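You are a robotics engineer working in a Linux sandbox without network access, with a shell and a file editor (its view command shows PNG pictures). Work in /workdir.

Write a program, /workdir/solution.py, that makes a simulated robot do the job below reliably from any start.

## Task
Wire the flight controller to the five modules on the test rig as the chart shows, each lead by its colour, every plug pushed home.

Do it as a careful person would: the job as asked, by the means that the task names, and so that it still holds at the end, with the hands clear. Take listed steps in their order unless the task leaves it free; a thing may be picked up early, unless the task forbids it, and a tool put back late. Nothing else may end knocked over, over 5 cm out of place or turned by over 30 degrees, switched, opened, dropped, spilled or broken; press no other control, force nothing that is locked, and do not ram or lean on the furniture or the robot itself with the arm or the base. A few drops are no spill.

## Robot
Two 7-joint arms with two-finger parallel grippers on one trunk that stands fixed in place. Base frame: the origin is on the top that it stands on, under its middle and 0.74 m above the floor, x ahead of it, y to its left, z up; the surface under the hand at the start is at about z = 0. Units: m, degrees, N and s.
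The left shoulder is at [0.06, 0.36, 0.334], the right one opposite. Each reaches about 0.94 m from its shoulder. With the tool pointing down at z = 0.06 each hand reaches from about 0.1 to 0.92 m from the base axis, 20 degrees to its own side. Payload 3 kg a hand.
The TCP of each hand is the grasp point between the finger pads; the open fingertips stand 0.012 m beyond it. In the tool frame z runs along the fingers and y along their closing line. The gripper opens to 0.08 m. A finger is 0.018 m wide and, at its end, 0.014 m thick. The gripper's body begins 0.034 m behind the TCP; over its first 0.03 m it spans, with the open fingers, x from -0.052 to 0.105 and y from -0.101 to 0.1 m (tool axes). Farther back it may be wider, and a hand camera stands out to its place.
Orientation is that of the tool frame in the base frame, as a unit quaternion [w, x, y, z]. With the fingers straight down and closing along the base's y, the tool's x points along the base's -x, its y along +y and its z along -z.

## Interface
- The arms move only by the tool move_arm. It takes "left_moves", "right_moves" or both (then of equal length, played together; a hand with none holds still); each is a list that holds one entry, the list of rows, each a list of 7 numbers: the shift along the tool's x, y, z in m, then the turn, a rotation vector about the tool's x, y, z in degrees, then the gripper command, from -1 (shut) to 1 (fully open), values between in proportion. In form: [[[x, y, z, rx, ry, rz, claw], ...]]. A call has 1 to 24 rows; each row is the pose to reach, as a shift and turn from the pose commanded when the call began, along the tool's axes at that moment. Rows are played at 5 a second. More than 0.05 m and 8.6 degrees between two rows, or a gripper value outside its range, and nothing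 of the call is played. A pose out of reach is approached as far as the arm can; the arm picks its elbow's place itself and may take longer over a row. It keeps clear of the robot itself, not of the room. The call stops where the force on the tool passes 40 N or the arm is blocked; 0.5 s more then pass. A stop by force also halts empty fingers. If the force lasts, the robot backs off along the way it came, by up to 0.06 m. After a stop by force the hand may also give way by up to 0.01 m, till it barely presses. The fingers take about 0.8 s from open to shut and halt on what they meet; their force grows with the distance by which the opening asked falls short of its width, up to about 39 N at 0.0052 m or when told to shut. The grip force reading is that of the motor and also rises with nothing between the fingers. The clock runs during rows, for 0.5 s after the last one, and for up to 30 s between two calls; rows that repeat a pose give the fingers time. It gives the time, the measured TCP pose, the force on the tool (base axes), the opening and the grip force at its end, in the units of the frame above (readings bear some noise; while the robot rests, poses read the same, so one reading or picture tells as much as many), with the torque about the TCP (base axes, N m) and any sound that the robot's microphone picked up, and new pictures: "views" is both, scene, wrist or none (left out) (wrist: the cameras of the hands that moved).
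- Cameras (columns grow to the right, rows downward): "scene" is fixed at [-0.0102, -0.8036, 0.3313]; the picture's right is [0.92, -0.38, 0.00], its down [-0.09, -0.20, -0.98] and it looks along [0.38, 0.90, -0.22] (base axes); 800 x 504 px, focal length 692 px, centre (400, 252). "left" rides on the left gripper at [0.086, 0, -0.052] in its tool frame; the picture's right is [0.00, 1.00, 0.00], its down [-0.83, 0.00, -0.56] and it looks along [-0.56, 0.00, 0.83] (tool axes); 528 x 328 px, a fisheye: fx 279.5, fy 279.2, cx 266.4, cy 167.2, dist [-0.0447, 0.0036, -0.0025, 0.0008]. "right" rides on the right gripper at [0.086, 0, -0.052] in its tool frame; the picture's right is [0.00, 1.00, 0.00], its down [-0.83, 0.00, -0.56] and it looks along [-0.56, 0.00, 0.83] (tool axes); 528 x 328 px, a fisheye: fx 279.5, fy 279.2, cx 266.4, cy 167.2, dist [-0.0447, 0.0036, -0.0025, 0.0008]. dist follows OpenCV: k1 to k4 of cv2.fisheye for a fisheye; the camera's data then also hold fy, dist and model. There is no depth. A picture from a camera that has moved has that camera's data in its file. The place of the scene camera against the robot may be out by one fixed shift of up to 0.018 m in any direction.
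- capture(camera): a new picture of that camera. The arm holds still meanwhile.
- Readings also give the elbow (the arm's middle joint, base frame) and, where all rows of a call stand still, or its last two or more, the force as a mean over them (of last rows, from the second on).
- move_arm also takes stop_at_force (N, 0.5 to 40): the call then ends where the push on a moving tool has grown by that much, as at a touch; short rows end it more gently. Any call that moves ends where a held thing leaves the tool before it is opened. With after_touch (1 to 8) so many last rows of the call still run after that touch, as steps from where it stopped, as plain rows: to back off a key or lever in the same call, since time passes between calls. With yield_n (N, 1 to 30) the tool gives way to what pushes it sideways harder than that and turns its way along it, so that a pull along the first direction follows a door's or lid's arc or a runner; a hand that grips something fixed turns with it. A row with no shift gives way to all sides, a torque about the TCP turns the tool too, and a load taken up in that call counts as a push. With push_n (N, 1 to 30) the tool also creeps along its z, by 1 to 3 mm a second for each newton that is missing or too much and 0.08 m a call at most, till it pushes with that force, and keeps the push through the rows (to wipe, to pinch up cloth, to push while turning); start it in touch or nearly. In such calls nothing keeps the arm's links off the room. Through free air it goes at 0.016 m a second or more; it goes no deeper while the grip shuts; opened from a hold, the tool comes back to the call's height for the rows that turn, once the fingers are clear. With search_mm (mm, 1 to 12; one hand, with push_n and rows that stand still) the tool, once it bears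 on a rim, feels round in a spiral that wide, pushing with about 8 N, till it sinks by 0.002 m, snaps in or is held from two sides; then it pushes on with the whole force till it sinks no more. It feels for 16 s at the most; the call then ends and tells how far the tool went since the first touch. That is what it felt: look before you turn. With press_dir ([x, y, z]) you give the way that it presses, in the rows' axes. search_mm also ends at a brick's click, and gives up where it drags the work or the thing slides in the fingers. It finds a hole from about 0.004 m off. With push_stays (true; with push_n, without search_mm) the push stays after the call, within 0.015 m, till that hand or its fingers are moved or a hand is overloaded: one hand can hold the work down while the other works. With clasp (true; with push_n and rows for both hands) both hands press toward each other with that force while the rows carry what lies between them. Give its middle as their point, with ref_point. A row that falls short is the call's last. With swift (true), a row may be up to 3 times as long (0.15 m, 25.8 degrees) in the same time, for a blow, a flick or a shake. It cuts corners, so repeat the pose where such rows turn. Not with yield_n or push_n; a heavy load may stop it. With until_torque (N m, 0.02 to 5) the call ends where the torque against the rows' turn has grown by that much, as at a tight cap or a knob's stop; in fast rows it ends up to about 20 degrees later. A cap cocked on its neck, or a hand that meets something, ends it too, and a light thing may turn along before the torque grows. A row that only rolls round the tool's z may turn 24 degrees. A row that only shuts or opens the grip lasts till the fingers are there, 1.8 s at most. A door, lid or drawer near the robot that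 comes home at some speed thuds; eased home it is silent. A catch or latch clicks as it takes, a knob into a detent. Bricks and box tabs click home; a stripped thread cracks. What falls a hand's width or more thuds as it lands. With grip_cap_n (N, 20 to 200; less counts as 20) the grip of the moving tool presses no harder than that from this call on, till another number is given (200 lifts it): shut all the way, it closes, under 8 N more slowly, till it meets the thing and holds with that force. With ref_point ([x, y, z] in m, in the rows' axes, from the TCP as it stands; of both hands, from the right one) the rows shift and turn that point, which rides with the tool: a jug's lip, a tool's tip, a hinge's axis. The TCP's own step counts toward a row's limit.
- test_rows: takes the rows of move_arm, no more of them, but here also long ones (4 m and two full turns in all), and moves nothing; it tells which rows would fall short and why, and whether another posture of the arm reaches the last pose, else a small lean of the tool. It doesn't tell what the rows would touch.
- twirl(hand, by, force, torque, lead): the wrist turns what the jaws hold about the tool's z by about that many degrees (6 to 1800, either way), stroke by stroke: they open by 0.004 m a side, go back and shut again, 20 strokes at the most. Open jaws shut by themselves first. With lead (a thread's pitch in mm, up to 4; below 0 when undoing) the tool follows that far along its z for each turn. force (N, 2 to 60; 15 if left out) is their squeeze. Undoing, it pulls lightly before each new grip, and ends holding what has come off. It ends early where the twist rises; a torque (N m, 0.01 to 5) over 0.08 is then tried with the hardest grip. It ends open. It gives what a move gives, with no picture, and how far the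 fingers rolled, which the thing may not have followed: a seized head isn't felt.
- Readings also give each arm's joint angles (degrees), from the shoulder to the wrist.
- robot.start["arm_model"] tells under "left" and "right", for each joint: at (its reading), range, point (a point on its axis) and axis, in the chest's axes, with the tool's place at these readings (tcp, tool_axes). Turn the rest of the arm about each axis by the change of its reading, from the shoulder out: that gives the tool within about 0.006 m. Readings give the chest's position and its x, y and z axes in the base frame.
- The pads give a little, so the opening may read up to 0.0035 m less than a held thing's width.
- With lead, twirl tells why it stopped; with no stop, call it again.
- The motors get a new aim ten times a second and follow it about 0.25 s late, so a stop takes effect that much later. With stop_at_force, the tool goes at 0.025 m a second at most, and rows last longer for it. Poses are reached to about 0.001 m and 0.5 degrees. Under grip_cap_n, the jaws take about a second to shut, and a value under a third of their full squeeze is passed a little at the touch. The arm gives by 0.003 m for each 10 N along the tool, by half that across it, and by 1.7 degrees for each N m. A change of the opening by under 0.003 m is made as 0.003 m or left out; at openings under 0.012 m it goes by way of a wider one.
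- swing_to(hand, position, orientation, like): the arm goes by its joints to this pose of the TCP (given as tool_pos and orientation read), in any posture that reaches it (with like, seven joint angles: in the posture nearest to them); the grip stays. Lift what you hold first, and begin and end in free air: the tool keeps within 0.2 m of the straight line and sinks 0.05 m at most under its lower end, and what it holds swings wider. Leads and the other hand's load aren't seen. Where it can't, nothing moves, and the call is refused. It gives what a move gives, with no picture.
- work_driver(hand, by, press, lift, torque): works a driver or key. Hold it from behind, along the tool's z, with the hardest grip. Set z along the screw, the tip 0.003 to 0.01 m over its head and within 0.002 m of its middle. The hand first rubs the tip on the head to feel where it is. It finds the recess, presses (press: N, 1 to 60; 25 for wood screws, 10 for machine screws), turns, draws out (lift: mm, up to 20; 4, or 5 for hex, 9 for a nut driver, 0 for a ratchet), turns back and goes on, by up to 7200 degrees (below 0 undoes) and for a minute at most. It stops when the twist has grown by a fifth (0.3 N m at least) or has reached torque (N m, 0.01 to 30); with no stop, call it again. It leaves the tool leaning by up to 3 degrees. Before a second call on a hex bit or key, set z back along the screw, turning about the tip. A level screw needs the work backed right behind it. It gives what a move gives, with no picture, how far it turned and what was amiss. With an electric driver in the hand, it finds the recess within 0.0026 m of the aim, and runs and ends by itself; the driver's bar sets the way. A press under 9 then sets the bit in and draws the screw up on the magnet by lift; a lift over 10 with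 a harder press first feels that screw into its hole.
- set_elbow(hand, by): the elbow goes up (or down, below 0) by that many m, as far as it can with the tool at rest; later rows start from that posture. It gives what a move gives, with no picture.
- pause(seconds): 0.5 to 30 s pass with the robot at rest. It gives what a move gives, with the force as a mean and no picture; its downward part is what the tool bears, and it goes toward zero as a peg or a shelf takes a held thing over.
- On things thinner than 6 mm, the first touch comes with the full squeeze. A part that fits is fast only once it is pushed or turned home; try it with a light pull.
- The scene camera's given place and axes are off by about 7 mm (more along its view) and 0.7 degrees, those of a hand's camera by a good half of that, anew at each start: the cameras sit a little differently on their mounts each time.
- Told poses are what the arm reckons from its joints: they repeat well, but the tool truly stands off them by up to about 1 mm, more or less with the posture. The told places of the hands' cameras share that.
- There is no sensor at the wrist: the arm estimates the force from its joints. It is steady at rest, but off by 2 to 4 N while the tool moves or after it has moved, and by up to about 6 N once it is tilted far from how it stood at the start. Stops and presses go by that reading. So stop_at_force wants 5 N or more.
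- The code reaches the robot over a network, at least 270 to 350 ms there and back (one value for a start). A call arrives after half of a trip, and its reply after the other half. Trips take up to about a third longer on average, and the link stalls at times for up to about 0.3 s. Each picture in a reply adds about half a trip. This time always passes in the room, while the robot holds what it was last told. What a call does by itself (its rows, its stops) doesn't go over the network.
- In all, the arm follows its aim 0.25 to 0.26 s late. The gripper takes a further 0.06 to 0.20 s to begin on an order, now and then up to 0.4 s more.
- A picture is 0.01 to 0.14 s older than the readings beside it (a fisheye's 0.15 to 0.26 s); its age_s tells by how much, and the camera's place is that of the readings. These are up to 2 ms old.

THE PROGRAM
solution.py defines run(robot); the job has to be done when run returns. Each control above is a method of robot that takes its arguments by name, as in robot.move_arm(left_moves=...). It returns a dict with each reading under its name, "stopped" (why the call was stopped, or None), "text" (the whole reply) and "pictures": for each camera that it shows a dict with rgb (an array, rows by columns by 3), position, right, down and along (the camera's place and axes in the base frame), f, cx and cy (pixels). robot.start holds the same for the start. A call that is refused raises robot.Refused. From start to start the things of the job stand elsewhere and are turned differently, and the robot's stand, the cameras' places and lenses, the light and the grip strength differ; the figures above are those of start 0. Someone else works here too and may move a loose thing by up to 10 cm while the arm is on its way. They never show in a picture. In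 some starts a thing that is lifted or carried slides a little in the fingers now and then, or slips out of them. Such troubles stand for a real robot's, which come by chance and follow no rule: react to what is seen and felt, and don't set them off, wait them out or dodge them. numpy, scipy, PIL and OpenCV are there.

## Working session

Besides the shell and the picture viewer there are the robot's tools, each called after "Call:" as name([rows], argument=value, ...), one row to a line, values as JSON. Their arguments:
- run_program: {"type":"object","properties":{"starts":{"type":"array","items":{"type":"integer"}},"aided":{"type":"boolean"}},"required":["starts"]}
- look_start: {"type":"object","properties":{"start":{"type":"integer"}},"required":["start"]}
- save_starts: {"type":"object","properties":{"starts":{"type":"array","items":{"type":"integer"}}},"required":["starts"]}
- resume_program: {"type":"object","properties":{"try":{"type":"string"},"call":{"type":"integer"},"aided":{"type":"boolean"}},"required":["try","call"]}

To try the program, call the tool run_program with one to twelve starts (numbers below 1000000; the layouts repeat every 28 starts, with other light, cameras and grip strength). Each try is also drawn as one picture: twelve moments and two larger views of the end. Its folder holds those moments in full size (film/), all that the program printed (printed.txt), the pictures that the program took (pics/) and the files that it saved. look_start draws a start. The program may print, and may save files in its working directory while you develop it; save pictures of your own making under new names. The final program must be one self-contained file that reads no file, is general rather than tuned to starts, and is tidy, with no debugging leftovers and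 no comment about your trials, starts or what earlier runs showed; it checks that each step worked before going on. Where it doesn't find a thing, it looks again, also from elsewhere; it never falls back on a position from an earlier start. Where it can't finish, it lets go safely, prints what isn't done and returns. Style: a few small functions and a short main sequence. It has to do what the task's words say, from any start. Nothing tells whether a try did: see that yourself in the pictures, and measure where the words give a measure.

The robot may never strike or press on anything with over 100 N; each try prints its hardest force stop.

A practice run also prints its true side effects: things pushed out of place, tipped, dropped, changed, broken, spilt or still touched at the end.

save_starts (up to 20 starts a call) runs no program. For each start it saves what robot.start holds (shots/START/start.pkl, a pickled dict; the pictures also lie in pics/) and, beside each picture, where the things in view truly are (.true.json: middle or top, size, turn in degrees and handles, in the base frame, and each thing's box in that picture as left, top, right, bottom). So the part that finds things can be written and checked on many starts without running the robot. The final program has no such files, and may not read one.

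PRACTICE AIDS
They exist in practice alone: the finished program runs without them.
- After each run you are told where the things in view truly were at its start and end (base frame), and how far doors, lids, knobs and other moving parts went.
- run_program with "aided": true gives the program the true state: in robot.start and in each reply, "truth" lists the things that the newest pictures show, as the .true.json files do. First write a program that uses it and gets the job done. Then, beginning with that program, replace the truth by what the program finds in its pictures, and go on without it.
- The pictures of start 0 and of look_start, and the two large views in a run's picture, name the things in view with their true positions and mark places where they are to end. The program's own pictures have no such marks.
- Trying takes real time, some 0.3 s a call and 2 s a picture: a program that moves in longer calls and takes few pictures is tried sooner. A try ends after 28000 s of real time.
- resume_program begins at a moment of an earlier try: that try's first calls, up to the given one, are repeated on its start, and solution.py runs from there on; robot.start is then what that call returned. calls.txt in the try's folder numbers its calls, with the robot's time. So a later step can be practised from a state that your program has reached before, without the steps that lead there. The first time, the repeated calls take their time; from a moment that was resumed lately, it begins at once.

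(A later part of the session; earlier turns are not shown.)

Call:
run_program(starts=[308,312,315,317,321,322,324,325,329,333,334,335])

```text
start 308: the program ran to its end; ended at 1925 s after 732 calls; force stops 1, the hardest at 40 N; side effects: none; picture: runs/049_start308/film.png
truly, at the start (base frame, m): yellow lead middle [0.162, -0.032, 0.003]; yellow plug middle [0.277, 0.013, 0.007], turned -94.0 degrees; yellow plug middle [0.27, -0.091, 0.007], turned -94.0 degrees; blue lead middle [0.137, 0.163, 0.004]; blue plug middle [0.224, 0.254, 0.007], turned -68.0 degrees; blue plug middle [0.259, 0.156, 0.007], turned -68.0 degrees; red lead middle [0.237, 0.146, 0.003]; red plug middle [0.346, 0.205, 0.007], turned -87.0 degrees; red plug middle [0.352, 0.101, 0.007], turned -86.0 degrees; green lead middle [0.236, -0.216, 0.003]; green plug middle [0.359, -0.2, 0.007], turned -107.0 degrees; green plug middle [0.328, -0.299, 0.007], turned -107.0 degrees; white lead middle [0.254, -0.047, 0.009]; white plug middle [0.348, 0.028, 0.007], turned -76.0 degrees; white plug middle [0.372, -0.073, 0.007], turned -76.0 degrees; wiring chart middle [0.619, 0.0, 0.133], turned -90.0 degrees
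truly, at the end (base frame, m): yellow lead middle [0.306, -0.018, 0.015]; yellow plug middle [0.402, 0.105, 0.036], turned -89.0 degrees; yellow plug middle [0.402, -0.135, 0.036], turned -90.0 degrees; blue lead middle [0.308, 0.147, 0.024]; blue plug middle [0.402, 0.27, 0.036], turned 90.0 degrees; blue plug middle [0.402, 0.065, 0.036], turned -90.0 degrees; red lead middle [0.324, -0.127, 0.025]; red plug middle [0.402, 0.025, 0.036], turned -90.0 degrees; red plug middle [0.402, -0.285, 0.036], turned -90.0 degrees; green lead middle [0.301, 0.091, 0.014]; green plug middle [0.402, 0.185, 0.036], turned -90.0 degrees; green plug middle [0.402, -0.015, 0.036], turned -90.0 degrees; white lead middle [0.298, -0.128, 0.015]; white plug middle [0.402, -0.055, 0.036], turned -90.0 degrees; white plug middle [0.402, -0.21, 0.036], turned -90.0 degrees
All five leads are plugged in and pushed home.

start 312: the program ran to its end; ended at 1877 s after 730 calls; force stops 0; side effects: none; picture: runs/049_start312/film.png
truly, at the start (base frame, m): yellow lead middle [0.189, -0.147, 0.003]; yellow plug middle [0.312, -0.129, 0.007], turned -106.0 degrees; yellow plug middle [0.282, -0.23, 0.007], turned -108.0 degrees; blue lead middle [0.243, 0.237, 0.003]; blue plug middle [0.346, 0.305, 0.007], turned -81.0 degrees; blue plug middle [0.362, 0.202, 0.007], turned -81.0 degrees; red lead middle [0.228, 0.093, 0.003]; red plug middle [0.336, 0.153, 0.007], turned -86.0 degrees; red plug middle [0.343, 0.049, 0.007], turned -86.0 degrees; green lead middle [0.275, -0.272, 0.003]; green plug middle [0.397, -0.289, 0.007], turned -124.0 degrees; green plug middle [0.341, -0.377, 0.007], turned -123.0 degrees; white lead middle [0.288, -0.096,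 0.003]; white plug middle [0.361, -0.063, 0.007], turned -62.0 degrees; white plug middle [0.41, -0.154, 0.007], turned -62.0 degrees; wiring chart middle [0.667, -0.081, 0.133], turned -91.0 degrees
truly, at the end (base frame, m): yellow lead middle [0.356, -0.064, 0.015]; yellow plug middle [0.452, 0.055, 0.036], turned -90.0 degrees; yellow plug middle [0.452, -0.185, 0.036], turned -90.0 degrees; blue lead middle [0.35, 0.114, 0.017]; blue plug middle [0.452, 0.22, 0.036], turned -90.0 degrees; blue plug middle [0.452, 0.015, 0.036], turned -90.0 degrees; red lead middle [0.375, -0.181, 0.02]; red plug middle [0.452, -0.025, 0.036], turned -90.0 degrees; red plug middle [0.452, -0.335, 0.036], turned -90.0 degrees; green lead middle [0.35, 0.033, 0.014]; green plug middle [0.452, 0.135, 0.036], turned -90.0 degrees; green plug middle [0.452, -0.065, 0.036], turned -90.0 degrees; white lead middle [0.37, -0.138, 0.017]; white plug middle [0.452, -0.105, 0.036], turned -90.0 degrees; white plug middle [0.452, -0.26, 0.036], turned -90.0 degrees
All five leads are plugged in and pushed home.

start 315: the program ran to its end; ended at 3377 s after 1231 calls; force stops 6, the hardest at 61 N; side effects: none; picture: runs/049_start315/film.png
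truly, at the start (base frame, m): yellow lead middle [0.258, -0.294, 0.004]; yellow plug middle [0.373, -0.246, 0.007], turned -91.0 degrees; yellow plug middle [0.368, -0.349, 0.007], turned -93.0 degrees; blue lead middle [0.185, 0.163, 0.003]; blue plug middle [0.302, 0.203, 0.007], turned -96.0 degrees; blue plug middle [0.291, 0.1, 0.007], turned -96.0 degrees; red lead middle [0.261, -0.072, 0.003]; red plug middle [0.32, 0.035, 0.007], turned -54.0 degrees; red plug middle [0.389, -0.053, 0.007], turned -59.0 degrees; green lead middle [0.317, -0.526, 0.003]; green plug middle [0.397, -0.431, 0.007], turned -65.0 degrees; green plug middle [0.441, -0.525, 0.007], turned -65.0 degrees; white lead middle [0.248, -0.191, 0.005]; white plug middle [0.336, -0.108, 0.007], turned -75.0 degrees; white plug middle [0.374, -0.205, 0.007], turned -71.0 degrees; wiring chart middle [0.669, -0.139, 0.133], turned -91.0 degrees
truly, at the end (base frame, m): yellow lead middle [0.359, -0.15, 0.016]; yellow plug middle [0.451, -0.046, 0.035], turned -86.0 degrees; yellow plug middle [0.452, -0.285, 0.036], turned -90.0 degrees; blue lead middle [0.35, 0.016, 0.021]; blue plug middle [0.452, 0.12, 0.036], turned -88.0 degrees; blue plug middle [0.452, -0.085, 0.036], turned -90.0 degrees; red lead middle [0.376, -0.278, 0.019]; red plug middle [0.452, -0.125, 0.036], turned -90.0 degrees; red plug middle [0.451, -0.434, 0.036], turned -94.0 degrees; green lead middle [0.4, -0.08, 0.033]; green plug middle [0.451, 0.034, 0.036], turned -87.0 degrees; green plug middle [0.452, -0.165, 0.036], turned -90.0 degrees; white lead middle [0.401, -0.193, 0.033]; white plug middle [0.417, -0.014, 0.018], turned 91.0 degrees; white plug middle [0.451, -0.359, 0.037], turned -93.0 degrees
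Trying again: the lead slipped out of the fingers.
Trying again: the fingers did not close on the white plug's sides.
Trying again: the fingers did not close on the white plug's sides.
Trying again: the lead slipped out of the fingers.
Trying again: the fingers did not close on the white plug's sides.
Trying again: the fingers did not close on the white plug's sides.
Trying again: the fingers did not close on the white plug's sides.
Trying again: the fingers did not close on the white plug's sides.
Trying again: the fingers did not close on the white plug's sides.
Trying again: the fingers did not close on the white plug's sides.
Trying again: the fingers did not close on the blue plug's sides.
Trying again: the fingers did not close on the blue plug's sides.
Trying again: something was in the way of the fingers.
Trying again: the white plug sits at a bad angle in the fingers.
Trying again: the fingers did not close on the white plug's sides.
Trying again: the hand did not get to where the lead goes.
Trying again: the fingers did not close on the white plug's sides.
Trying again: the fingers did not close on the white plug's sides.
Trying again: the hand did not get to where the lead goes.
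Trying again: the yellow plug is no longer where it was.
Trying again: the white lead offers no hold.
Trying again: the white lead offers no hold.
Trying again: the white lead offers no hold.
Trying again: the white lead offers no hold.
Trying again: the white lead offers no hold.
Trying again: the white lead offers no hold.
Trying again: the white lead offers no hold.
Trying again: the white lead offers no hold.
Trying again: the white lead offers no hold.
Trying again: the white lead offers no hold.
Trying again: the white lead offers no hold.
Trying again: the white lead offers no hold.
Trying again: the white lead offers no hold.
Not plugged in: VTX.
Not checked for being home: GPS module, RADIO, CAM, GPS, BAT, RX, CAMERA, VIDEO, POWER.

start 317: the program ran to its end; ended at 2790 s after 1040 calls; force stops 0; side effects: none; picture: runs/049_start317/film.png
truly, at the start (base frame, m): yellow lead middle [0.227, -0.183, 0.003]; yellow plug middle [0.345, -0.147, 0.007], turned -98.0 degrees; yellow plug middle [0.331, -0.25, 0.007], turned -98.0 degrees; blue lead middle [0.191, 0.157, 0.003]; blue plug middle [0.298, 0.219, 0.007], turned -85.0 degrees; blue plug middle [0.308, 0.115, 0.007], turned -85.0 degrees; red lead middle [0.238, 0.021, 0.004]; red plug middle [0.348, 0.063, 0.007], turned -97.0 degrees; red plug middle [0.352, -0.038, 0.007], turned -95.0 degrees; green lead middle [0.294, -0.306, 0.003]; green plug middle [0.42, -0.305, 0.007], turned -116.0 degrees; green plug middle [0.374, -0.399, 0.007], turned -116.0 degrees; white lead middle [0.284, 0.008, 0.003]; white plug middle [0.413, 0.042, 0.007], turned -97.0 degrees; white plug middle [0.373, -0.065, 0.007], turned -96.0 degrees; wiring chart middle [0.669, -0.05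, 0.133], turned -90.0 degrees
truly, at the end (base frame, m): yellow lead middle [0.356, -0.064, 0.016]; yellow plug middle [0.452, 0.055, 0.036], turned -90.0 degrees; yellow plug middle [0.452, -0.185, 0.036], turned -90.0 degrees; blue lead middle [0.366, 0.087, 0.02]; blue plug middle [0.452, 0.015, 0.036], turned 90.0 degrees; blue plug middle [0.452, 0.22, 0.036], turned 90.0 degrees; red lead middle [0.375, -0.181, 0.022]; red plug middle [0.452, -0.025, 0.036], turned -90.0 degrees; red plug middle [0.452, -0.335, 0.036], turned -90.0 degrees; green lead middle [0.352, 0.04, 0.022]; green plug middle [0.452, 0.135, 0.036], turned 90.0 degrees; green plug middle [0.452, -0.065, 0.036], turned -90.0 degrees; white lead middle [0.346, -0.185, 0.014]; white plug middle [0.452, -0.105, 0.036], turned -90.0 degrees; white plug middle [0.452, -0.26, 0.036], turned -90.0 degrees
Trying again: the blue plug sits at a bad angle in the fingers.
Trying again: the blue plug sits at a bad angle in the fingers.
Trying again: the fingers did not close on the blue plug's sides.
Trying again: the fingers did not close on the blue plug's sides.
Trying again: the fingers did not close on the blue plug's sides.
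Trying again: the fingers did not close on the blue plug's sides.
Trying again: the fingers did not close on the blue plug's sides.
Trying again: the fingers did not close on the blue plug's sides.
Trying again: the fingers did not close on the blue plug's sides.
Trying again: the fingers did not close on the blue plug's sides.
Trying again: the fingers did not close on the blue plug's sides.
All five leads are plugged in and pushed home.

start 321: the program ran to its end; ended at 2591 s after 992 calls; force stops 1, the hardest at 46 N; side effects: none; picture: runs/049_start321/film.png
truly, at the start (base frame, m): yellow lead middle [0.222, -0.196, 0.003]; yellow plug middle [0.329, -0.133, 0.007], turned -84.0 degrees; yellow plug middle [0.339, -0.237, 0.007], turned -84.0 degrees; blue lead middle [0.179, 0.183, 0.003]; blue plug middle [0.289, 0.239, 0.007], turned -87.0 degrees; blue plug middle [0.293, 0.136, 0.007], turned -91.0 degrees; red lead middle [0.216, 0.066, 0.004]; red plug middle [0.34, 0.087, 0.007], turned -106.0 degrees; red plug middle [0.31, -0.013, 0.008], turned -105.0 degrees; green lead middle [0.256, -0.328, 0.003]; green plug middle [0.367, -0.273, 0.007], turned -89.0 degrees; green plug middle [0.37, -0.377, 0.007], turned -89.0 degrees; white lead middle [0.301, -0.041, 0.003]; white plug middle [0.42, -0.007, 0.007], turned -99.0 degrees; white plug middle [0.404, -0.109, 0.007], turned -99.0 degrees; wiring chart middle [0.664, -0.09, 0.133], turned -90.0 degrees
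truly, at the end (base frame, m): yellow lead middle [0.357, -0.115, 0.014]; yellow plug middle [0.452, 0.005, 0.036], turned -90.0 degrees; yellow plug middle [0.452, -0.235, 0.036], turned -90.0 degrees; blue lead middle [0.35, 0.061, 0.017]; blue plug middle [0.452, 0.17, 0.036], turned -90.0 degrees; blue plug middle [0.452, -0.035, 0.036], turned -90.0 degrees; red lead middle [0.375, -0.227, 0.025]; red plug middle [0.452, -0.075, 0.036], turned -90.0 degrees; red plug middle [0.452, -0.385, 0.036], turned -90.0 degrees; green lead middle [0.354, 0.003, 0.021]; green plug middle [0.452, 0.085, 0.036], turned -90.0 degrees; green plug middle [0.452, -0.115, 0.036], turned 90.0 degrees; white lead middle [0.347, -0.215, 0.017]; white plug middle [0.452, -0.155, 0.036], turned -90.0 degrees; white plug middle [0.452, -0.31, 0.036], turned -90.0 degrees
Trying again: the blue plug sits at a bad angle in the fingers.
Trying again: the fingers did not close on the blue plug's sides.
Trying again: the fingers did not close on the cord.
Trying again: the fingers did not close on the blue plug's sides.
Trying again: the fingers did not close on the blue plug's sides.
Trying again: the fingers did not close on the red plug's sides.
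Trying again: the hand did not get to where the lead goes.
All five leads are plugged in and pushed home.

start 322: the program ran to its end; ended at 2003 s after 768 calls; force stops 0; side effects: none; picture: runs/049_start322/film.png
truly, at the start (base frame, m): yellow lead middle [0.218, -0.205, 0.003]; yellow plug middle [0.317, -0.129, 0.007], turned -77.0 degrees; yellow plug middle [0.339, -0.231, 0.007], turned -77.0 degrees; blue lead middle [0.233, 0.208, 0.004]; blue plug middle [0.314, 0.307, 0.007], turned -61.0 degrees; blue plug middle [0.35, 0.213, 0.007], turned -59.0 degrees; red lead middle [0.282, 0.114, 0.004]; red plug middle [0.395, 0.165, 0.007], turned -90.0 degrees; red plug middle [0.394, 0.06, 0.007], turned -91.0 degrees; green lead middle [0.261, -0.4, 0.003]; green plug middle [0.371, -0.343, 0.007], turned -87.0 degrees; green plug middle [0.376, -0.447, 0.007], turned -87.0 degrees; white lead middle [0.281, -0.064, 0.003]; white plug middle [0.388, -0.026, 0.007], turned -87.0 degrees; white plug middle [0.394, -0.13, 0.007], turned -87.0 degrees; wiring chart middle [0.669, -0.05, 0.133], turned -90.0 degrees
truly, at the end (base frame, m): yellow lead middle [0.356, -0.063, 0.016]; yellow plug middle [0.452, 0.055, 0.036], turned -90.0 degrees; yellow plug middle [0.452, -0.185, 0.036], turned -90.0 degrees; blue lead middle [0.352, 0.119, 0.013]; blue plug middle [0.452, 0.22, 0.036], turned -90.0 degrees; blue plug middle [0.452, 0.015, 0.036], turned -90.0 degrees; red lead middle [0.379, -0.182, 0.02]; red plug middle [0.452, -0.025, 0.036], turned 90.0 degrees; red plug middle [0.452, -0.335, 0.036], turned -90.0 degrees; green lead middle [0.349, 0.032, 0.016]; green plug middle [0.452, 0.135, 0.036], turned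 -89.0 degrees; green plug middle [0.452, -0.065, 0.036], turned -90.0 degrees; white lead middle [0.346, -0.182, 0.024]; white plug middle [0.452, -0.26, 0.036], turned -90.0 degrees; white plug middle [0.452, -0.105, 0.036], turned 90.0 degrees
All five leads are plugged in and pushed home.

start 324: the program ran to its end; ended at 2035 s after 767 calls; force stops 0; side effects: none; picture: runs/049_start324/film.png
truly, at the start (base frame, m): yellow lead middle [0.264, -0.345, 0.003]; yellow plug middle [0.361, -0.269, 0.007], turned -77.0 degrees; yellow plug middle [0.385, -0.37, 0.007], turned -77.0 degrees; blue lead middle [0.279, 0.2, 0.003]; blue plug middle [0.398, 0.233, 0.007], turned -99.0 degrees; blue plug middle [0.381, 0.131, 0.007], turned -99.0 degrees; red lead middle [0.278, -0.013, 0.003]; red plug middle [0.362, 0.078, 0.007], turned -67.0 degrees; red plug middle [0.402, -0.018, 0.007], turned -67.0 degrees; green lead middle [0.249, -0.489, 0.003]; green plug middle [0.366, -0.447, 0.007], turned -95.0 degrees; green plug middle [0.357, -0.55, 0.007], turned -95.0 degrees; white lead middle [0.258, -0.187, 0.003]; white plug middle [0.359, -0.116, 0.007], turned -80.0 degrees; white plug middle [0.378, -0.218, 0.007], turned -80.0 degrees; wiring chart middle [0.664, -0.13, 0.133], turned -89.0 degrees
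truly, at the end (base frame, m): yellow lead middle [0.356, -0.165, 0.014]; yellow plug middle [0.452, -0.045, 0.036], turned -90.0 degrees; yellow plug middle [0.452, -0.285, 0.036], turned -90.0 degrees; blue lead middle [0.35, 0.011, 0.018]; blue plug middle [0.452, 0.12, 0.036], turned -89.0 degrees; blue plug middle [0.452, -0.085, 0.036], turned -90.0 degrees; red lead middle [0.374, -0.278, 0.022]; red plug middle [0.452, -0.125, 0.036], turned -90.0 degrees; red plug middle [0.452, -0.435, 0.036], turned -90.0 degrees; green lead middle [0.35, -0.063, 0.015]; green plug middle [0.452, 0.035, 0.036], turned -90.0 degrees; green plug middle [0.452, -0.165, 0.036], turned -90.0 degrees; white lead middle [0.346, -0.282, 0.014]; white plug middle [0.452, -0.205, 0.036], turned -90.0 degrees; white plug middle [0.452, -0.36, 0.036], turned -90.0 degrees
Trying again: the white plug is no longer where it was.
Trying again: the fingers did not close on the blue plug's sides.
All five leads are plugged in and pushed home.

start 325: the program ran to its end; ended at 2128 s after 801 calls; force stops 0; side effects: none; picture: runs/049_start325/film.png
truly, at the start (base frame, m): yellow lead middle [0.199, -0.202, 0.005]; yellow plug middle [0.294, -0.129, 0.007], turned -75.0 degrees; yellow plug middle [0.325, -0.239, 0.007], turned -91.0 degrees; blue lead middle [0.164, 0.106, 0.004]; blue plug middle [0.256, 0.187, 0.007], turned -73.0 degrees; blue plug middle [0.287, 0.088, 0.008], turned -74.0 degrees; red lead middle [0.253, 0.102, 0.009]; red plug middle [0.362, 0.136, 0.007], turned -113.0 degrees; red plug middle [0.322, 0.04, 0.007], turned -113.0 degrees; green lead middle [0.242, -0.204, 0.004]; green plug middle [0.364, -0.185, 0.007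], turned -103.0 degrees; green plug middle [0.335, -0.286, 0.007], turned -103.0 degrees; white lead middle [0.299, -0.028, 0.003]; white plug middle [0.413, 0.023, 0.007], turned -92.0 degrees; white plug middle [0.409, -0.08, 0.007], turned -92.0 degrees; wiring chart middle [0.669, -0.05, 0.133], turned -90.0 degrees
truly, at the end (base frame, m): yellow lead middle [0.357, -0.066, 0.015]; yellow plug middle [0.452, 0.055, 0.036], turned -90.0 degrees; yellow plug middle [0.452, -0.185, 0.036], turned -90.0 degrees; blue lead middle [0.35, 0.114, 0.016]; blue plug middle [0.452, 0.22, 0.036], turned -90.0 degrees; blue plug middle [0.452, 0.015, 0.036], turned -90.0 degrees; red lead middle [0.383, -0.187, 0.03]; red plug middle [0.452, -0.025, 0.036], turned -90.0 degrees; red plug middle [0.452, -0.335, 0.036], turned -90.0 degrees; green lead middle [0.352, 0.023, 0.017]; green plug middle [0.452, 0.135, 0.036], turned 91.0 degrees; green plug middle [0.452, -0.065, 0.036], turned -90.0 degrees; white lead middle [0.345, -0.179, 0.016]; white plug middle [0.452, -0.105, 0.036], turned -90.0 degrees; white plug middle [0.452, -0.26, 0.036], turned -90.0 degrees
Trying again: the fingers did not close on the white plug's sides.
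Trying again: the fingers did not close on the white plug's sides.
All five leads are plugged in and pushed home.

start 329: the program ran to its end; ended at 1980 s after 753 calls; force stops 0; side effects: none; picture: runs/049_start329/film.png
truly, at the start (base frame, m): yellow lead middle [0.237, -0.293, 0.003]; yellow plug middle [0.353, -0.249, 0.007], turned -94.0 degrees; yellow plug middle [0.346, -0.352, 0.007], turned -94.0 degrees; blue lead middle [0.236, 0.241, 0.003]; blue plug middle [0.358, 0.221, 0.007], turned -124.0 degrees; blue plug middle [0.3, 0.135, 0.007], turned -124.0 degrees; red lead middle [0.294, -0.023, 0.004]; red plug middle [0.393, 0.046, 0.007], turned -80.0 degrees; red plug middle [0.416, -0.056, 0.007], turned -85.0 degrees; green lead middle [0.218, -0.485, 0.003]; green plug middle [0.309, -0.4, 0.007], turned -72.0 degrees; green plug middle [0.341, -0.498, 0.007], turned -72.0 degrees; white lead middle [0.255, -0.042, 0.003]; white plug middle [0.376, -0.017, 0.007], turned -99.0 degrees; white plug middle [0.354, -0.117, 0.007], turned -102.0 degrees; wiring chart middle [0.666, -0.141, 0.133], turned -91.0 degrees
truly, at the end (base frame, m): yellow lead middle [0.356, -0.165, 0.014]; yellow plug middle [0.452, -0.045, 0.036], turned -90.0 degrees; yellow plug middle [0.452, -0.285, 0.036], turned -90.0 degrees; blue lead middle [0.358, -0.003, 0.025]; blue plug middle [0.452, 0.12, 0.036], turned 90.0 degrees; blue plug middle [0.452, -0.085, 0.036], turned -90.0 degrees; red lead middle [0.375, -0.278, 0.021]; red plug middle [0.452, -0.125, 0.036], turned -90.0 degrees; red plug middle [0.452, -0.435, 0.036], turned -90.0 degrees; green lead middle [0.351, -0.058, 0.014]; green plug middle [0.452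, 0.035, 0.036], turned -90.0 degrees; green plug middle [0.452, -0.165, 0.036], turned -90.0 degrees; white lead middle [0.346, -0.283, 0.013]; white plug middle [0.452, -0.205, 0.036], turned -90.0 degrees; white plug middle [0.452, -0.36, 0.036], turned -90.0 degrees
Trying again: something was in the way of the fingers.
All five leads are plugged in and pushed home.

start 333: the program ran to its end; ended at 2135 s after 800 calls; force stops 0; side effects: none; picture: runs/049_start333/film.png
truly, at the start (base frame, m): yellow lead middle [0.237, -0.244, 0.004]; yellow plug middle [0.36, -0.209, 0.007], turned -97.0 degrees; yellow plug middle [0.335, -0.312, 0.007], turned -96.0 degrees; blue lead middle [0.204, 0.178, 0.003]; blue plug middle [0.328, 0.174, 0.007], turned -117.0 degrees; blue plug middle [0.281, 0.081, 0.007], turned -117.0 degrees; red lead middle [0.27, -0.076, 0.003]; red plug middle [0.36, 0.007, 0.007], turned -70.0 degrees; red plug middle [0.393, -0.088, 0.007], turned -77.0 degrees; green lead middle [0.26, -0.343, 0.003]; green plug middle [0.382, -0.365, 0.007], turned -124.0 degrees; green plug middle [0.322, -0.45, 0.007], turned -124.0 degrees; white lead middle [0.265, -0.087, 0.004]; white plug middle [0.398, -0.038, 0.007], turned -88.0 degrees; white plug middle [0.352, -0.15, 0.007], turned -89.0 degrees; wiring chart middle [0.669, -0.1, 0.133], turned -90.0 degrees
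truly, at the end (base frame, m): yellow lead middle [0.356, -0.113, 0.014]; yellow plug middle [0.452, 0.005, 0.036], turned -90.0 degrees; yellow plug middle [0.452, -0.235, 0.036], turned -90.0 degrees; blue lead middle [0.35, 0.064, 0.017]; blue plug middle [0.452, 0.17, 0.036], turned -90.0 degrees; blue plug middle [0.452, -0.035, 0.036], turned -90.0 degrees; red lead middle [0.374, -0.228, 0.022]; red plug middle [0.452, -0.075, 0.036], turned -90.0 degrees; red plug middle [0.452, -0.385, 0.036], turned -90.0 degrees; green lead middle [0.35, -0.012, 0.014]; green plug middle [0.452, 0.085, 0.036], turned -89.0 degrees; green plug middle [0.452, -0.115, 0.036], turned -90.0 degrees; white lead middle [0.346, -0.235, 0.014]; white plug middle [0.452, -0.155, 0.036], turned -90.0 degrees; white plug middle [0.452, -0.31, 0.036], turned -91.0 degrees
Trying again: the red plug is no longer where it was.
Trying again: the fingers did not close on the cord.
All five leads are plugged in and pushed home.

start 334: the program ran to its end; ended at 2002 s after 751 calls; force stops 0; side effects: none; picture: runs/049_start334/film.png
truly, at the start (base frame, m): yellow lead middle [0.223, -0.157, 0.003]; yellow plug middle [0.317, -0.077, 0.007], turned -74.0 degrees; yellow plug middle [0.345, -0.177, 0.007], turned -74.0 degrees; blue lead middle [0.196, 0.121, 0.005]; blue plug middle [0.285, 0.195, 0.009], turned -76.0 degrees; blue plug middle [0.311, 0.135, 0.007], turned -57.0 degrees; red lead middle [0.258, 0.133, 0.003]; red plug middle [0.374, 0.17, 0.007], turned -99.0 degrees; red plug middle [0.365, 0.066, 0.007], turned -95.0 degrees; green lead middle [0.239, -0.363, 0.003]; green plug middle [0.355, -0.321, 0.007], turned -95.0 degrees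; green plug middle [0.346, -0.425, 0.007], turned -95.0 degrees; white lead middle [0.276, 0.044, 0.007]; white plug middle [0.385, 0.105, 0.007], turned -89.0 degrees; white plug middle [0.387, 0.001, 0.007], turned -89.0 degrees; wiring chart middle [0.662, -0.047, 0.133], turned -90.0 degrees
truly, at the end (base frame, m): yellow lead middle [0.356, -0.065, 0.015]; yellow plug middle [0.452, 0.055, 0.036], turned -90.0 degrees; yellow plug middle [0.452, -0.185, 0.036], turned -90.0 degrees; blue lead middle [0.35, 0.119, 0.016]; blue plug middle [0.452, 0.22, 0.036], turned -90.0 degrees; blue plug middle [0.452, 0.015, 0.036], turned -90.0 degrees; red lead middle [0.374, -0.18, 0.026]; red plug middle [0.452, -0.025, 0.036], turned -90.0 degrees; red plug middle [0.452, -0.335, 0.036], turned -90.0 degrees; green lead middle [0.35, 0.037, 0.015]; green plug middle [0.452, 0.135, 0.036], turned -90.0 degrees; green plug middle [0.452, -0.065, 0.036], turned -90.0 degrees; white lead middle [0.347, -0.189, 0.016]; white plug middle [0.452, -0.105, 0.036], turned -90.0 degrees; white plug middle [0.452, -0.26, 0.036], turned -90.0 degrees
All five leads are plugged in and pushed home.

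start 335: the program ran to its end; ended at 2162 s after 829 calls; force stops 0; side effects: none; picture: runs/049_start335/film.png
truly, at the start (base frame, m): yellow lead middle [0.295, -0.101, 0.004]; yellow plug middle [0.41, -0.056, 0.007], turned -88.0 degrees; yellow plug middle [0.404, -0.16, 0.007], turned -96.0 degrees; blue lead middle [0.26, 0.244, 0.003]; blue plug middle [0.334, 0.344, 0.007], turned -61.0 degrees; blue plug middle [0.384, 0.253, 0.007], turned -61.0 degrees; red lead middle [0.208, 0.116, 0.003]; red plug middle [0.331, 0.133, 0.007], turned -107.0 degrees; red plug middle [0.3, 0.033, 0.007], turned -107.0 degrees; green lead middle [0.238, -0.384, 0.003]; green plug middle [0.352, -0.336, 0.007], turned -92.0 degrees; green plug middle [0.348, -0.44, 0.007], turned -92.0 degrees; white lead middle [0.278, -0.091, 0.003]; white plug middle [0.363, -0.004, 0.007], turned -69.0 degrees; white plug middle [0.404, -0.099, 0.007], turned -71.0 degrees; wiring chart middle [0.669, -0.013, 0.133], turned -90.0 degrees
truly, at the end (base frame, m): yellow lead middle [0.356, -0.067, 0.015]; yellow plug middle [0.452, 0.055, 0.036], turned -90.0 degrees; yellow plug middle [0.452, -0.185, 0.036], turned -90.0 degrees; blue lead middle [0.35, 0.112, 0.019]; blue plug middle [0.452, 0.22, 0.036], turned -90.0 degrees; blue plug middle [0.452, 0.015, 0.036], turned -90.0 degrees; red lead middle [0.374, -0.179, 0.023]; red plug middle [0.452, -0.025, 0.036], turned -90.0 degrees; red plug middle [0.452, -0.335, 0.036], turned -90.0 degrees; green lead middle [0.35, 0.039, 0.014]; green plug middle [0.452, 0.135, 0.036], turned -89.0 degrees; green plug middle [0.452, -0.065, 0.036], turned -90.0 degrees; white lead middle [0.345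, -0.183, 0.014]; white plug middle [0.452, -0.105, 0.036], turned -90.0 degrees; white plug middle [0.452, -0.26, 0.036], turned -90.0 degrees
Trying again: the fingers did not close on the green plug's sides.
Trying again: the fingers did not close on the blue plug's sides.
Trying again: the fingers did not close on the blue plug's sides.
All five leads are plugged in and pushed home.
```

```bash
cd /workdir && md5sum solution.py && wc -l solution.py && ls runs/049_start315 && cat runs/049_start315/printed.txt | tail -80
```

```text
bebd63d38437e4005813afa88b018dc2  solution.py
1315 solution.py
calls.txt
film
film.png
pics
printed.txt
solution.py
Trying again: the lead slipped out of the fingers.
Trying again: the fingers did not close on the white plug's sides.
Trying again: the fingers did not close on the white plug's sides.
Trying again: the lead slipped out of the fingers.
Trying again: the fingers did not close on the white plug's sides.
Trying again: the fingers did not close on the white plug's sides.
Trying again: the fingers did not close on the white plug's sides.
Trying again: the fingers did not close on the white plug's sides.
Trying again: the fingers did not close on the white plug's sides.
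Trying again: the fingers did not close on the white plug's sides.
Trying again: the fingers did not close on the blue plug's sides.
Trying again: the fingers did not close on the blue plug's sides.
Trying again: something was in the way of the fingers.
Trying again: the white plug sits at a bad angle in the fingers.
Trying again: the fingers did not close on the white plug's sides.
Trying again: the hand did not get to where the lead goes.
Trying again: the fingers did not close on the white plug's sides.
Trying again: the fingers did not close on the white plug's sides.
Trying again: the hand did not get to where the lead goes.
Trying again: the yellow plug is no longer where it was.
Trying again: the white lead offers no hold.
Trying again: the white lead offers no hold.
Trying again: the white lead offers no hold.
Trying again: the white lead offers no hold.
Trying again: the white lead offers no hold.
Trying again: the white lead offers no hold.
Trying again: the white lead offers no hold.
Trying again: the white lead offers no hold.
Trying again: the white lead offers no hold.
Trying again: the white lead offers no hold.
Trying again: the white lead offers no hold.
Trying again: the white lead offers no hold.
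Trying again: the white lead offers no hold.
Not plugged in: VTX.
Not checked for being home: GPS module, RADIO, CAM, GPS, BAT, RX, CAMERA, VIDEO, POWER.
```

View /workdir/runs/049_start315/film.png

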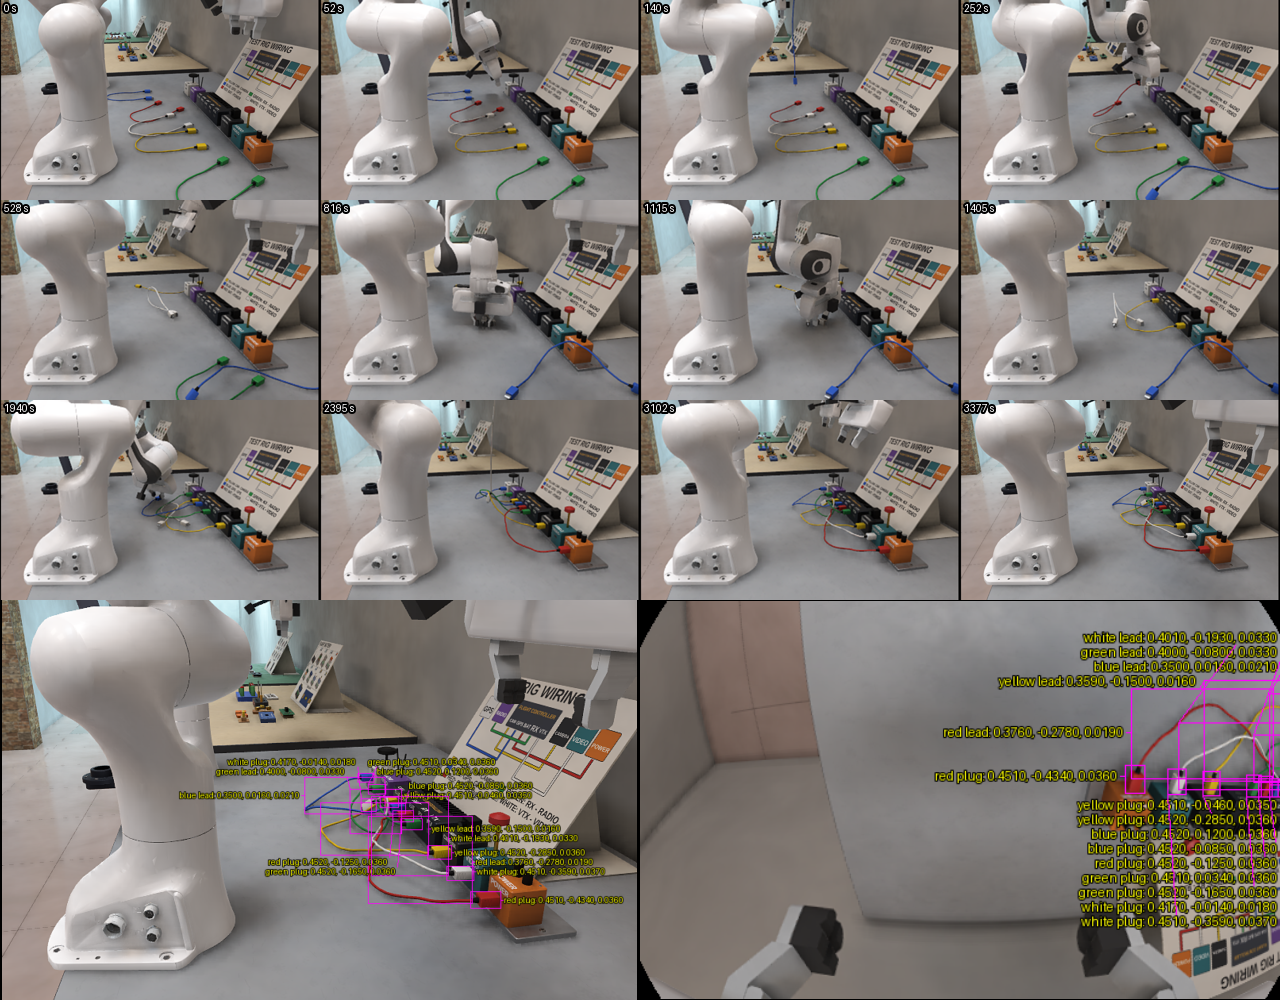

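```bash
cd /workdir && ls runs/049_start315/film && ls runs/049_start315/pics | wc -l && head -5 runs/049_start315/calls.txt && wc -l runs/049_start315/calls.txt && grep -n "did not close on" -B60 -A12 dev/parts/d_hand.py dev/parts/e_plan.py | head -220
```

```text
00_0s.png
01_52s.png
02_140s.png
03_252s.png
04_528s.png
05_816s.png
06_1115s.png
07_1405s.png
08_1940s.png
09_2395s.png
10_3102s.png
11_3377s.png
838
1 1.2 s move_arm
2 4.4 s move_arm
3 7.1 s swing_to
4 9.7 s swing_to
5 11.9 s move_arm
1231 runs/049_start315/calls.txt
dev/parts/d_hand.py-120-    """Comes down with the fingers so far open, slides along to the goal and shuts them."""
dev/parts/d_hand.py-121-    arms.openings[hand] = opening
dev/parts/d_hand.py-122-    there = (arms.move({hand: above(down)})
dev/parts/d_hand.py-123-             and arms.move({hand: at_height(down, HOVER_Z)}, step=0.025, rest=1)
dev/parts/d_hand.py-124-             and arms.move({hand: moved(down, [0, 0, 0.01])}, stop_at_force=12)
dev/parts/d_hand.py-125-             and arms.move({hand: down}, step=0.003, stop_at_force=12)
dev/parts/d_hand.py-126-             and (np.allclose(down, goal) or arms.move({hand: goal}, step=0.004, stop_at_force=12)))
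dev/parts/d_hand.py-127-    if not there:
dev/parts/d_hand.py-128-        raise Setback("something was in the way of the fingers")
dev/parts/d_hand.py-129-    arms.grip(hand, 0)
dev/parts/d_hand.py-130-
dev/parts/d_hand.py-131-
dev/parts/d_hand.py-132-def holds_plug(arms, hand):
dev/parts/d_hand.py-133-    return abs(arms.width(hand) - 0.0172) < 0.0013
dev/parts/d_hand.py-134-
dev/parts/d_hand.py-135-
dev/parts/d_hand.py-136-def tip_over(arms, plug, grasp, seated, toward_rig):
dev/parts/d_hand.py-137-    """Rolls a plug off its narrow side with one open finger, which rises as it pushes."""
dev/parts/d_hand.py-138-    arms.grip(grasp.hand, 0.04)
dev/parts/d_hand.py-139-    side = 1 if (arms.at(grasp.hand)[0, 1] > 0) == toward_rig else -1
dev/parts/d_hand.py-140-    for across, gap in ((0.011, 0.008), (0.027, 0.021), (0.036, 0.016)):
dev/parts/d_hand.py-141-        goal = grasp_pose(plug, grasp._replace(tilt=0), gap, 0.003) @ pose([0, across * side, 0])
dev/parts/d_hand.py-142-        if not (clear_of_rig(goal, seated)
dev/parts/d_hand.py-143-                and arms.move({grasp.hand: goal}, step=0.003, stop_at_force=8)):
dev/parts/d_hand.py-144-            break
dev/parts/d_hand.py-145-
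dev/parts/d_hand.py-146-
dev/parts/d_hand.py-147-def leaning_clear(table, plug, grasp, seated):
dev/parts/d_hand.py-148-    """The grasp, leaning back to keep off the rig and in case the plug sinks flat; or None."""
dev/parts/d_hand.py-149-    for extra in np.arange(min(-plug.pitch, 4, 26 - grasp.tilt), 7 - plug.pitch, 2):
dev/parts/d_hand.py-150-        leaning = grasp._replace(tilt=grasp.tilt + extra)
dev/parts/d_hand.py-151-        if all(clear_of_rig(moved(grasp_pose(plug, leaning, along=along), [-0.004, 0, 0]), seated)
dev/parts/d_hand.py-152-               for along in (0, way_in(table, plug))):
dev/parts/d_hand.py-153-            return leaning
dev/parts/d_hand.py-154-    return None
dev/parts/d_hand.py-155-
dev/parts/d_hand.py-156-
dev/parts/d_hand.py-157-def draw_back(arms, hand, plug, seated):
dev/parts/d_hand.py-158-    """Draws a gripped plug out from under a cord that its tip would carry to the socket."""
dev/parts/d_hand.py-159-    back = plug_frame(plug)[:3, :3] @ [-0.03, 0, 0.002]
dev/parts/d_hand.py-160-    if clear_of_rig(moved(arms.at(hand), back - [0.004, 0, 0]), seated):
dev/parts/d_hand.py-161-        arms.shift(hand, back, step=0.005)
dev/parts/d_hand.py-162-        note("drawn back")  # DEV
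dev/parts/d_hand.py-163-
dev/parts/d_hand.py-164-
dev/parts/d_hand.py-165-def pick(arms, plug, grasp, table, seated, tries):
dev/parts/d_hand.py-166-    """Grips the plug by its sides, sliding the fingers along it to push other leads away;
dev/parts/d_hand.py-167-    gives its frame in the hand."""
dev/parts/d_hand.py-168-    grasp = leaning_clear(table, plug, grasp, seated)
dev/parts/d_hand.py-169-    if grasp is None:
dev/parts/d_hand.py-170-        raise Setback(f"the {plug.colour} plug lies too near the rig")
dev/parts/d_hand.py-171-    crowded = (crowding(table, plug).max() > 0.02
dev/parts/d_hand.py-172-               or table.clutter(plug, AROUND * [2, 1, 1], other_than(plug.colour)) > 0.005)
dev/parts/d_hand.py-173-    gap, entry = 0.005 if crowded else 0.0015, way_in(table, plug)
dev/parts/d_hand.py-174-    note("pick", grasp=grasp, gap=gap, entry=round(entry, 3), crowd=crowding(table, plug).round(2))  # DEV
dev/parts/d_hand.py-175-    opening = (0.025 if crowded else 0.03) + 0.028 * abs(np.sin(np.radians(grasp.turn)))
dev/parts/d_hand.py-176-    close_on(arms, grasp.hand, *(grasp_pose(plug, grasp, gap, a) for a in (entry, 0)), opening)
dev/parts/d_hand.py-177-    note("gripped", width=arms.width(grasp.hand), hand=grasp.hand, plug=plug, grasp=grasp)  # DEV
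dev/parts/d_hand.py-178-    if not holds_plug(arms, grasp.hand):
dev/parts/d_hand.py-179-        tip_over(arms, plug, grasp, seated, tries % 2 == 1)
dev/parts/d_hand.py:180:        raise Setback(f"the fingers did not close on the {plug.colour} plug's sides")
dev/parts/d_hand.py-181-    held = np.linalg.inv(arms.at(grasp.hand)) @ plug_frame(plug, grasp.turn)
dev/parts/d_hand.py-182-    held[1, 3] = 0
dev/parts/d_hand.py-183-    if entry < -0.004 or table.clutter(plug, BESIDE_TIP, other_than(plug.colour)) > 0.04:
dev/parts/d_hand.py-184-        draw_back(arms, grasp.hand, plug, seated)
dev/parts/d_hand.py-185-    return held
dev/parts/d_hand.py-186-
dev/parts/d_hand.py-187-
dev/parts/d_hand.py-188-def off_rig(hand_pose, z):
dev/parts/d_hand.py-189-    """The pose at another height, drawn back from the rig's face unless it is beside the rig."""
dev/parts/d_hand.py-190-    x, y, _ = hand_pose[:3, 3]
dev/parts/d_hand.py-191-    return frame([x if beside_rig(x, y) else min(x, -0.055), y, z], hand_pose[:3, :3])
dev/parts/d_hand.py-192-
--
dev/parts/d_hand.py-215-    width = arms.width(hand)
dev/parts/d_hand.py-216-    for goal in path:
dev/parts/d_hand.py-217-        hangs_free = min(arms.at(hand)[2, 3], goal[2, 3]) > 0.4
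dev/parts/d_hand.py-218-        there = arms.move({hand: goal}, stop_at_force=25 if hangs_free else 12)
dev/parts/d_hand.py-219-        if arms.width(hand) < width - 0.002:
dev/parts/d_hand.py-220-            raise Setback("the lead slipped out of the fingers")
dev/parts/d_hand.py-221-        if not there and (arms.reading["stopped"] or goal is path[-1]):
dev/parts/d_hand.py-222-            raise Setback("the hand did not get to where the lead goes")
dev/parts/d_hand.py-223-    note("carried", hand=hand)  # DEV
dev/parts/d_hand.py-224-
dev/parts/d_hand.py-225-
dev/parts/d_hand.py-226-def lay_down(arms, hand, goal, hoist=None):
dev/parts/d_hand.py-227-    carry(arms, hand, carry_path(arms.at(hand), goal, hoist))
dev/parts/d_hand.py-228-    arms.move({hand: moved(goal, [0, 0, 0.015])}, stop_at_force=8)
dev/parts/d_hand.py-229-    arms.move({hand: goal}, step=0.002, stop_at_force=7)
dev/parts/d_hand.py-230-
dev/parts/d_hand.py-231-
dev/parts/d_hand.py-232-def let_go(arms, hand):
dev/parts/d_hand.py-233-    """Opens the fingers, lower down if they hold a lead in the air, and rises clear."""
dev/parts/d_hand.py-234-    if arms.openings[hand] == 0:
dev/parts/d_hand.py-235-        if arms.width(hand) > 0.002 and arms.at(hand)[2, 3] > 0.05:
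dev/parts/d_hand.py-236-            arms.move({hand: off_rig(arms.at(hand), 0.022)}, step=0.005, stop_at_force=8)
dev/parts/d_hand.py-237-        arms.grip(hand, np.clip(arms.width(hand) + 0.008, 0.014, 0.08))
dev/parts/d_hand.py-238-    x, _, z = arms.at(hand)[:3, 3]
dev/parts/d_hand.py-239-    if z < 0.06:
dev/parts/d_hand.py-240-        arms.move({hand: moved(arms.at(hand), [-0.008 * (x > -0.05), 0, 0.035])}, step=0.008)
dev/parts/d_hand.py-241-    arms.openings[hand] = 0.045
dev/parts/d_hand.py-242-    top = off_rig(arms.at(hand), min(above(arms.at(hand))[2, 3], 0.13))
dev/parts/d_hand.py-243-    for _ in range(4):
dev/parts/d_hand.py-244-        if arms.move({hand: top}, stop_at_force=9) or not arms.reading["stopped"]:
dev/parts/d_hand.py-245-            break
dev/parts/d_hand.py-246-        top = off_rig(moved(top, [0.012, 0, 0]), top[2, 3])
dev/parts/d_hand.py-247-    arms.move({hand: above(arms.at(hand))})
dev/parts/d_hand.py-248-
dev/parts/d_hand.py-249-
dev/parts/d_hand.py-250-def tows(table, plug, seated, spot):
dev/parts/d_hand.py-251-    """Ways to pinch the plug's cord, pull it out and lay it down: the trouble and the poses."""
dev/parts/d_hand.py-252-    stretch = grid(np.linspace(-0.01, 0.01, 9), (-0.003, 0, 0.003))
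dev/parts/d_hand.py-253-    for (count, place), turn, tilt, way in product(
dev/parts/d_hand.py-254-            enumerate(table.cord(plug)), (0, 20, -20, 40, -40), (0, 15, -12), (0, 180)):
dev/parts/d_hand.py-255-        out = pose([0, 0, 0], place.heading)[:3, :3] @ [-0.04, 0, 0.004]
dev/parts/d_hand.py-256-        out[0] = min(out[0], -0.01)
dev/parts/d_hand.py-257-        place = place._replace(heading=(place.heading + turn + way + 180) % 360 - 180)
dev/parts/d_hand.py-258-        start = grasp_pose(place, Grasp(None, tilt, 0), 0.0007, 0.003)
dev/parts/d_hand.py-259-        if count > 0 and abs(place.heading) < 110 and clear_of_rig(start, seated):
dev/parts/d_hand.py-260-            cost = (4 * crowding(table, place, 0.002, 0.007).sum() + 0.02 * count
dev/parts/d_hand.py-261-                    + 4 * table.clutter(place, stretch, other_than(plug.colour))
dev/parts/d_hand.py-262-                    + 0.005 * (abs(turn) + abs(tilt)) + 0.003 * way)
dev/parts/d_hand.py-263-            yaw = 100 * np.sign(place.heading) - spot.heading if way else 0
dev/parts/d_hand.py-264-            along = 0 if way else -0.022 - 0.004 * count
dev/parts/d_hand.py-265-            end = grasp_pose(spot, Grasp(None, tilt, yaw), 0.004, along)
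dev/parts/d_hand.py-266-            pulled = moved(start, out)
dev/parts/d_hand.py-267-            yield cost, [above(start), start, pulled, *carry_path(pulled, end), end]
dev/parts/d_hand.py-268-
dev/parts/d_hand.py-269-
dev/parts/d_hand.py-270-def tow(arms, hand, poses):
dev/parts/d_hand.py-271-    _, start, pulled, *_, end = poses
dev/parts/d_hand.py-272-    close_on(arms, hand, start, start, 0.014)
dev/parts/d_hand.py-273-    note("pinched", width=arms.width(hand), start=start[:3, 3], end=end[:3, 3])  # DEV
dev/parts/d_hand.py-274-    if not 0.001 < arms.width(hand) < 0.0065:
dev/parts/d_hand.py:275:        raise Setback("the fingers did not close on the cord")
dev/parts/d_hand.py-276-    carry(arms, hand, [pulled])
dev/parts/d_hand.py-277-    lay_down(arms, hand, end)
dev/parts/d_hand.py-278-
dev/parts/d_hand.py-279-
dev/parts/d_hand.py-280-def rakes(table, plug, seated):
dev/parts/d_hand.py-281-    """Ways to draw a lead that lies along the rig away from it: the trouble and the poses."""
dev/parts/d_hand.py-282-    across = np.linspace(-0.015, 0.015, 13)
dev/parts/d_hand.py-283-    foot, lane = grid(np.linspace(-0.01, 0.01, 9), across), grid(np.arange(-0.1, 0, 0.003), across)
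dev/parts/d_hand.py-284-    for (count, place), tilt, gap in product(
dev/parts/d_hand.py-285-            enumerate(table.cord(plug)), (0, 12, 22), (0.016, 0.022)):
dev/parts/d_hand.py-286-        behind = place._replace(x=place.x + gap, heading=0)
dev/parts/d_hand.py-287-        start = grasp_pose(behind, Grasp(None, tilt, 0), 0.001, 0.003)
```

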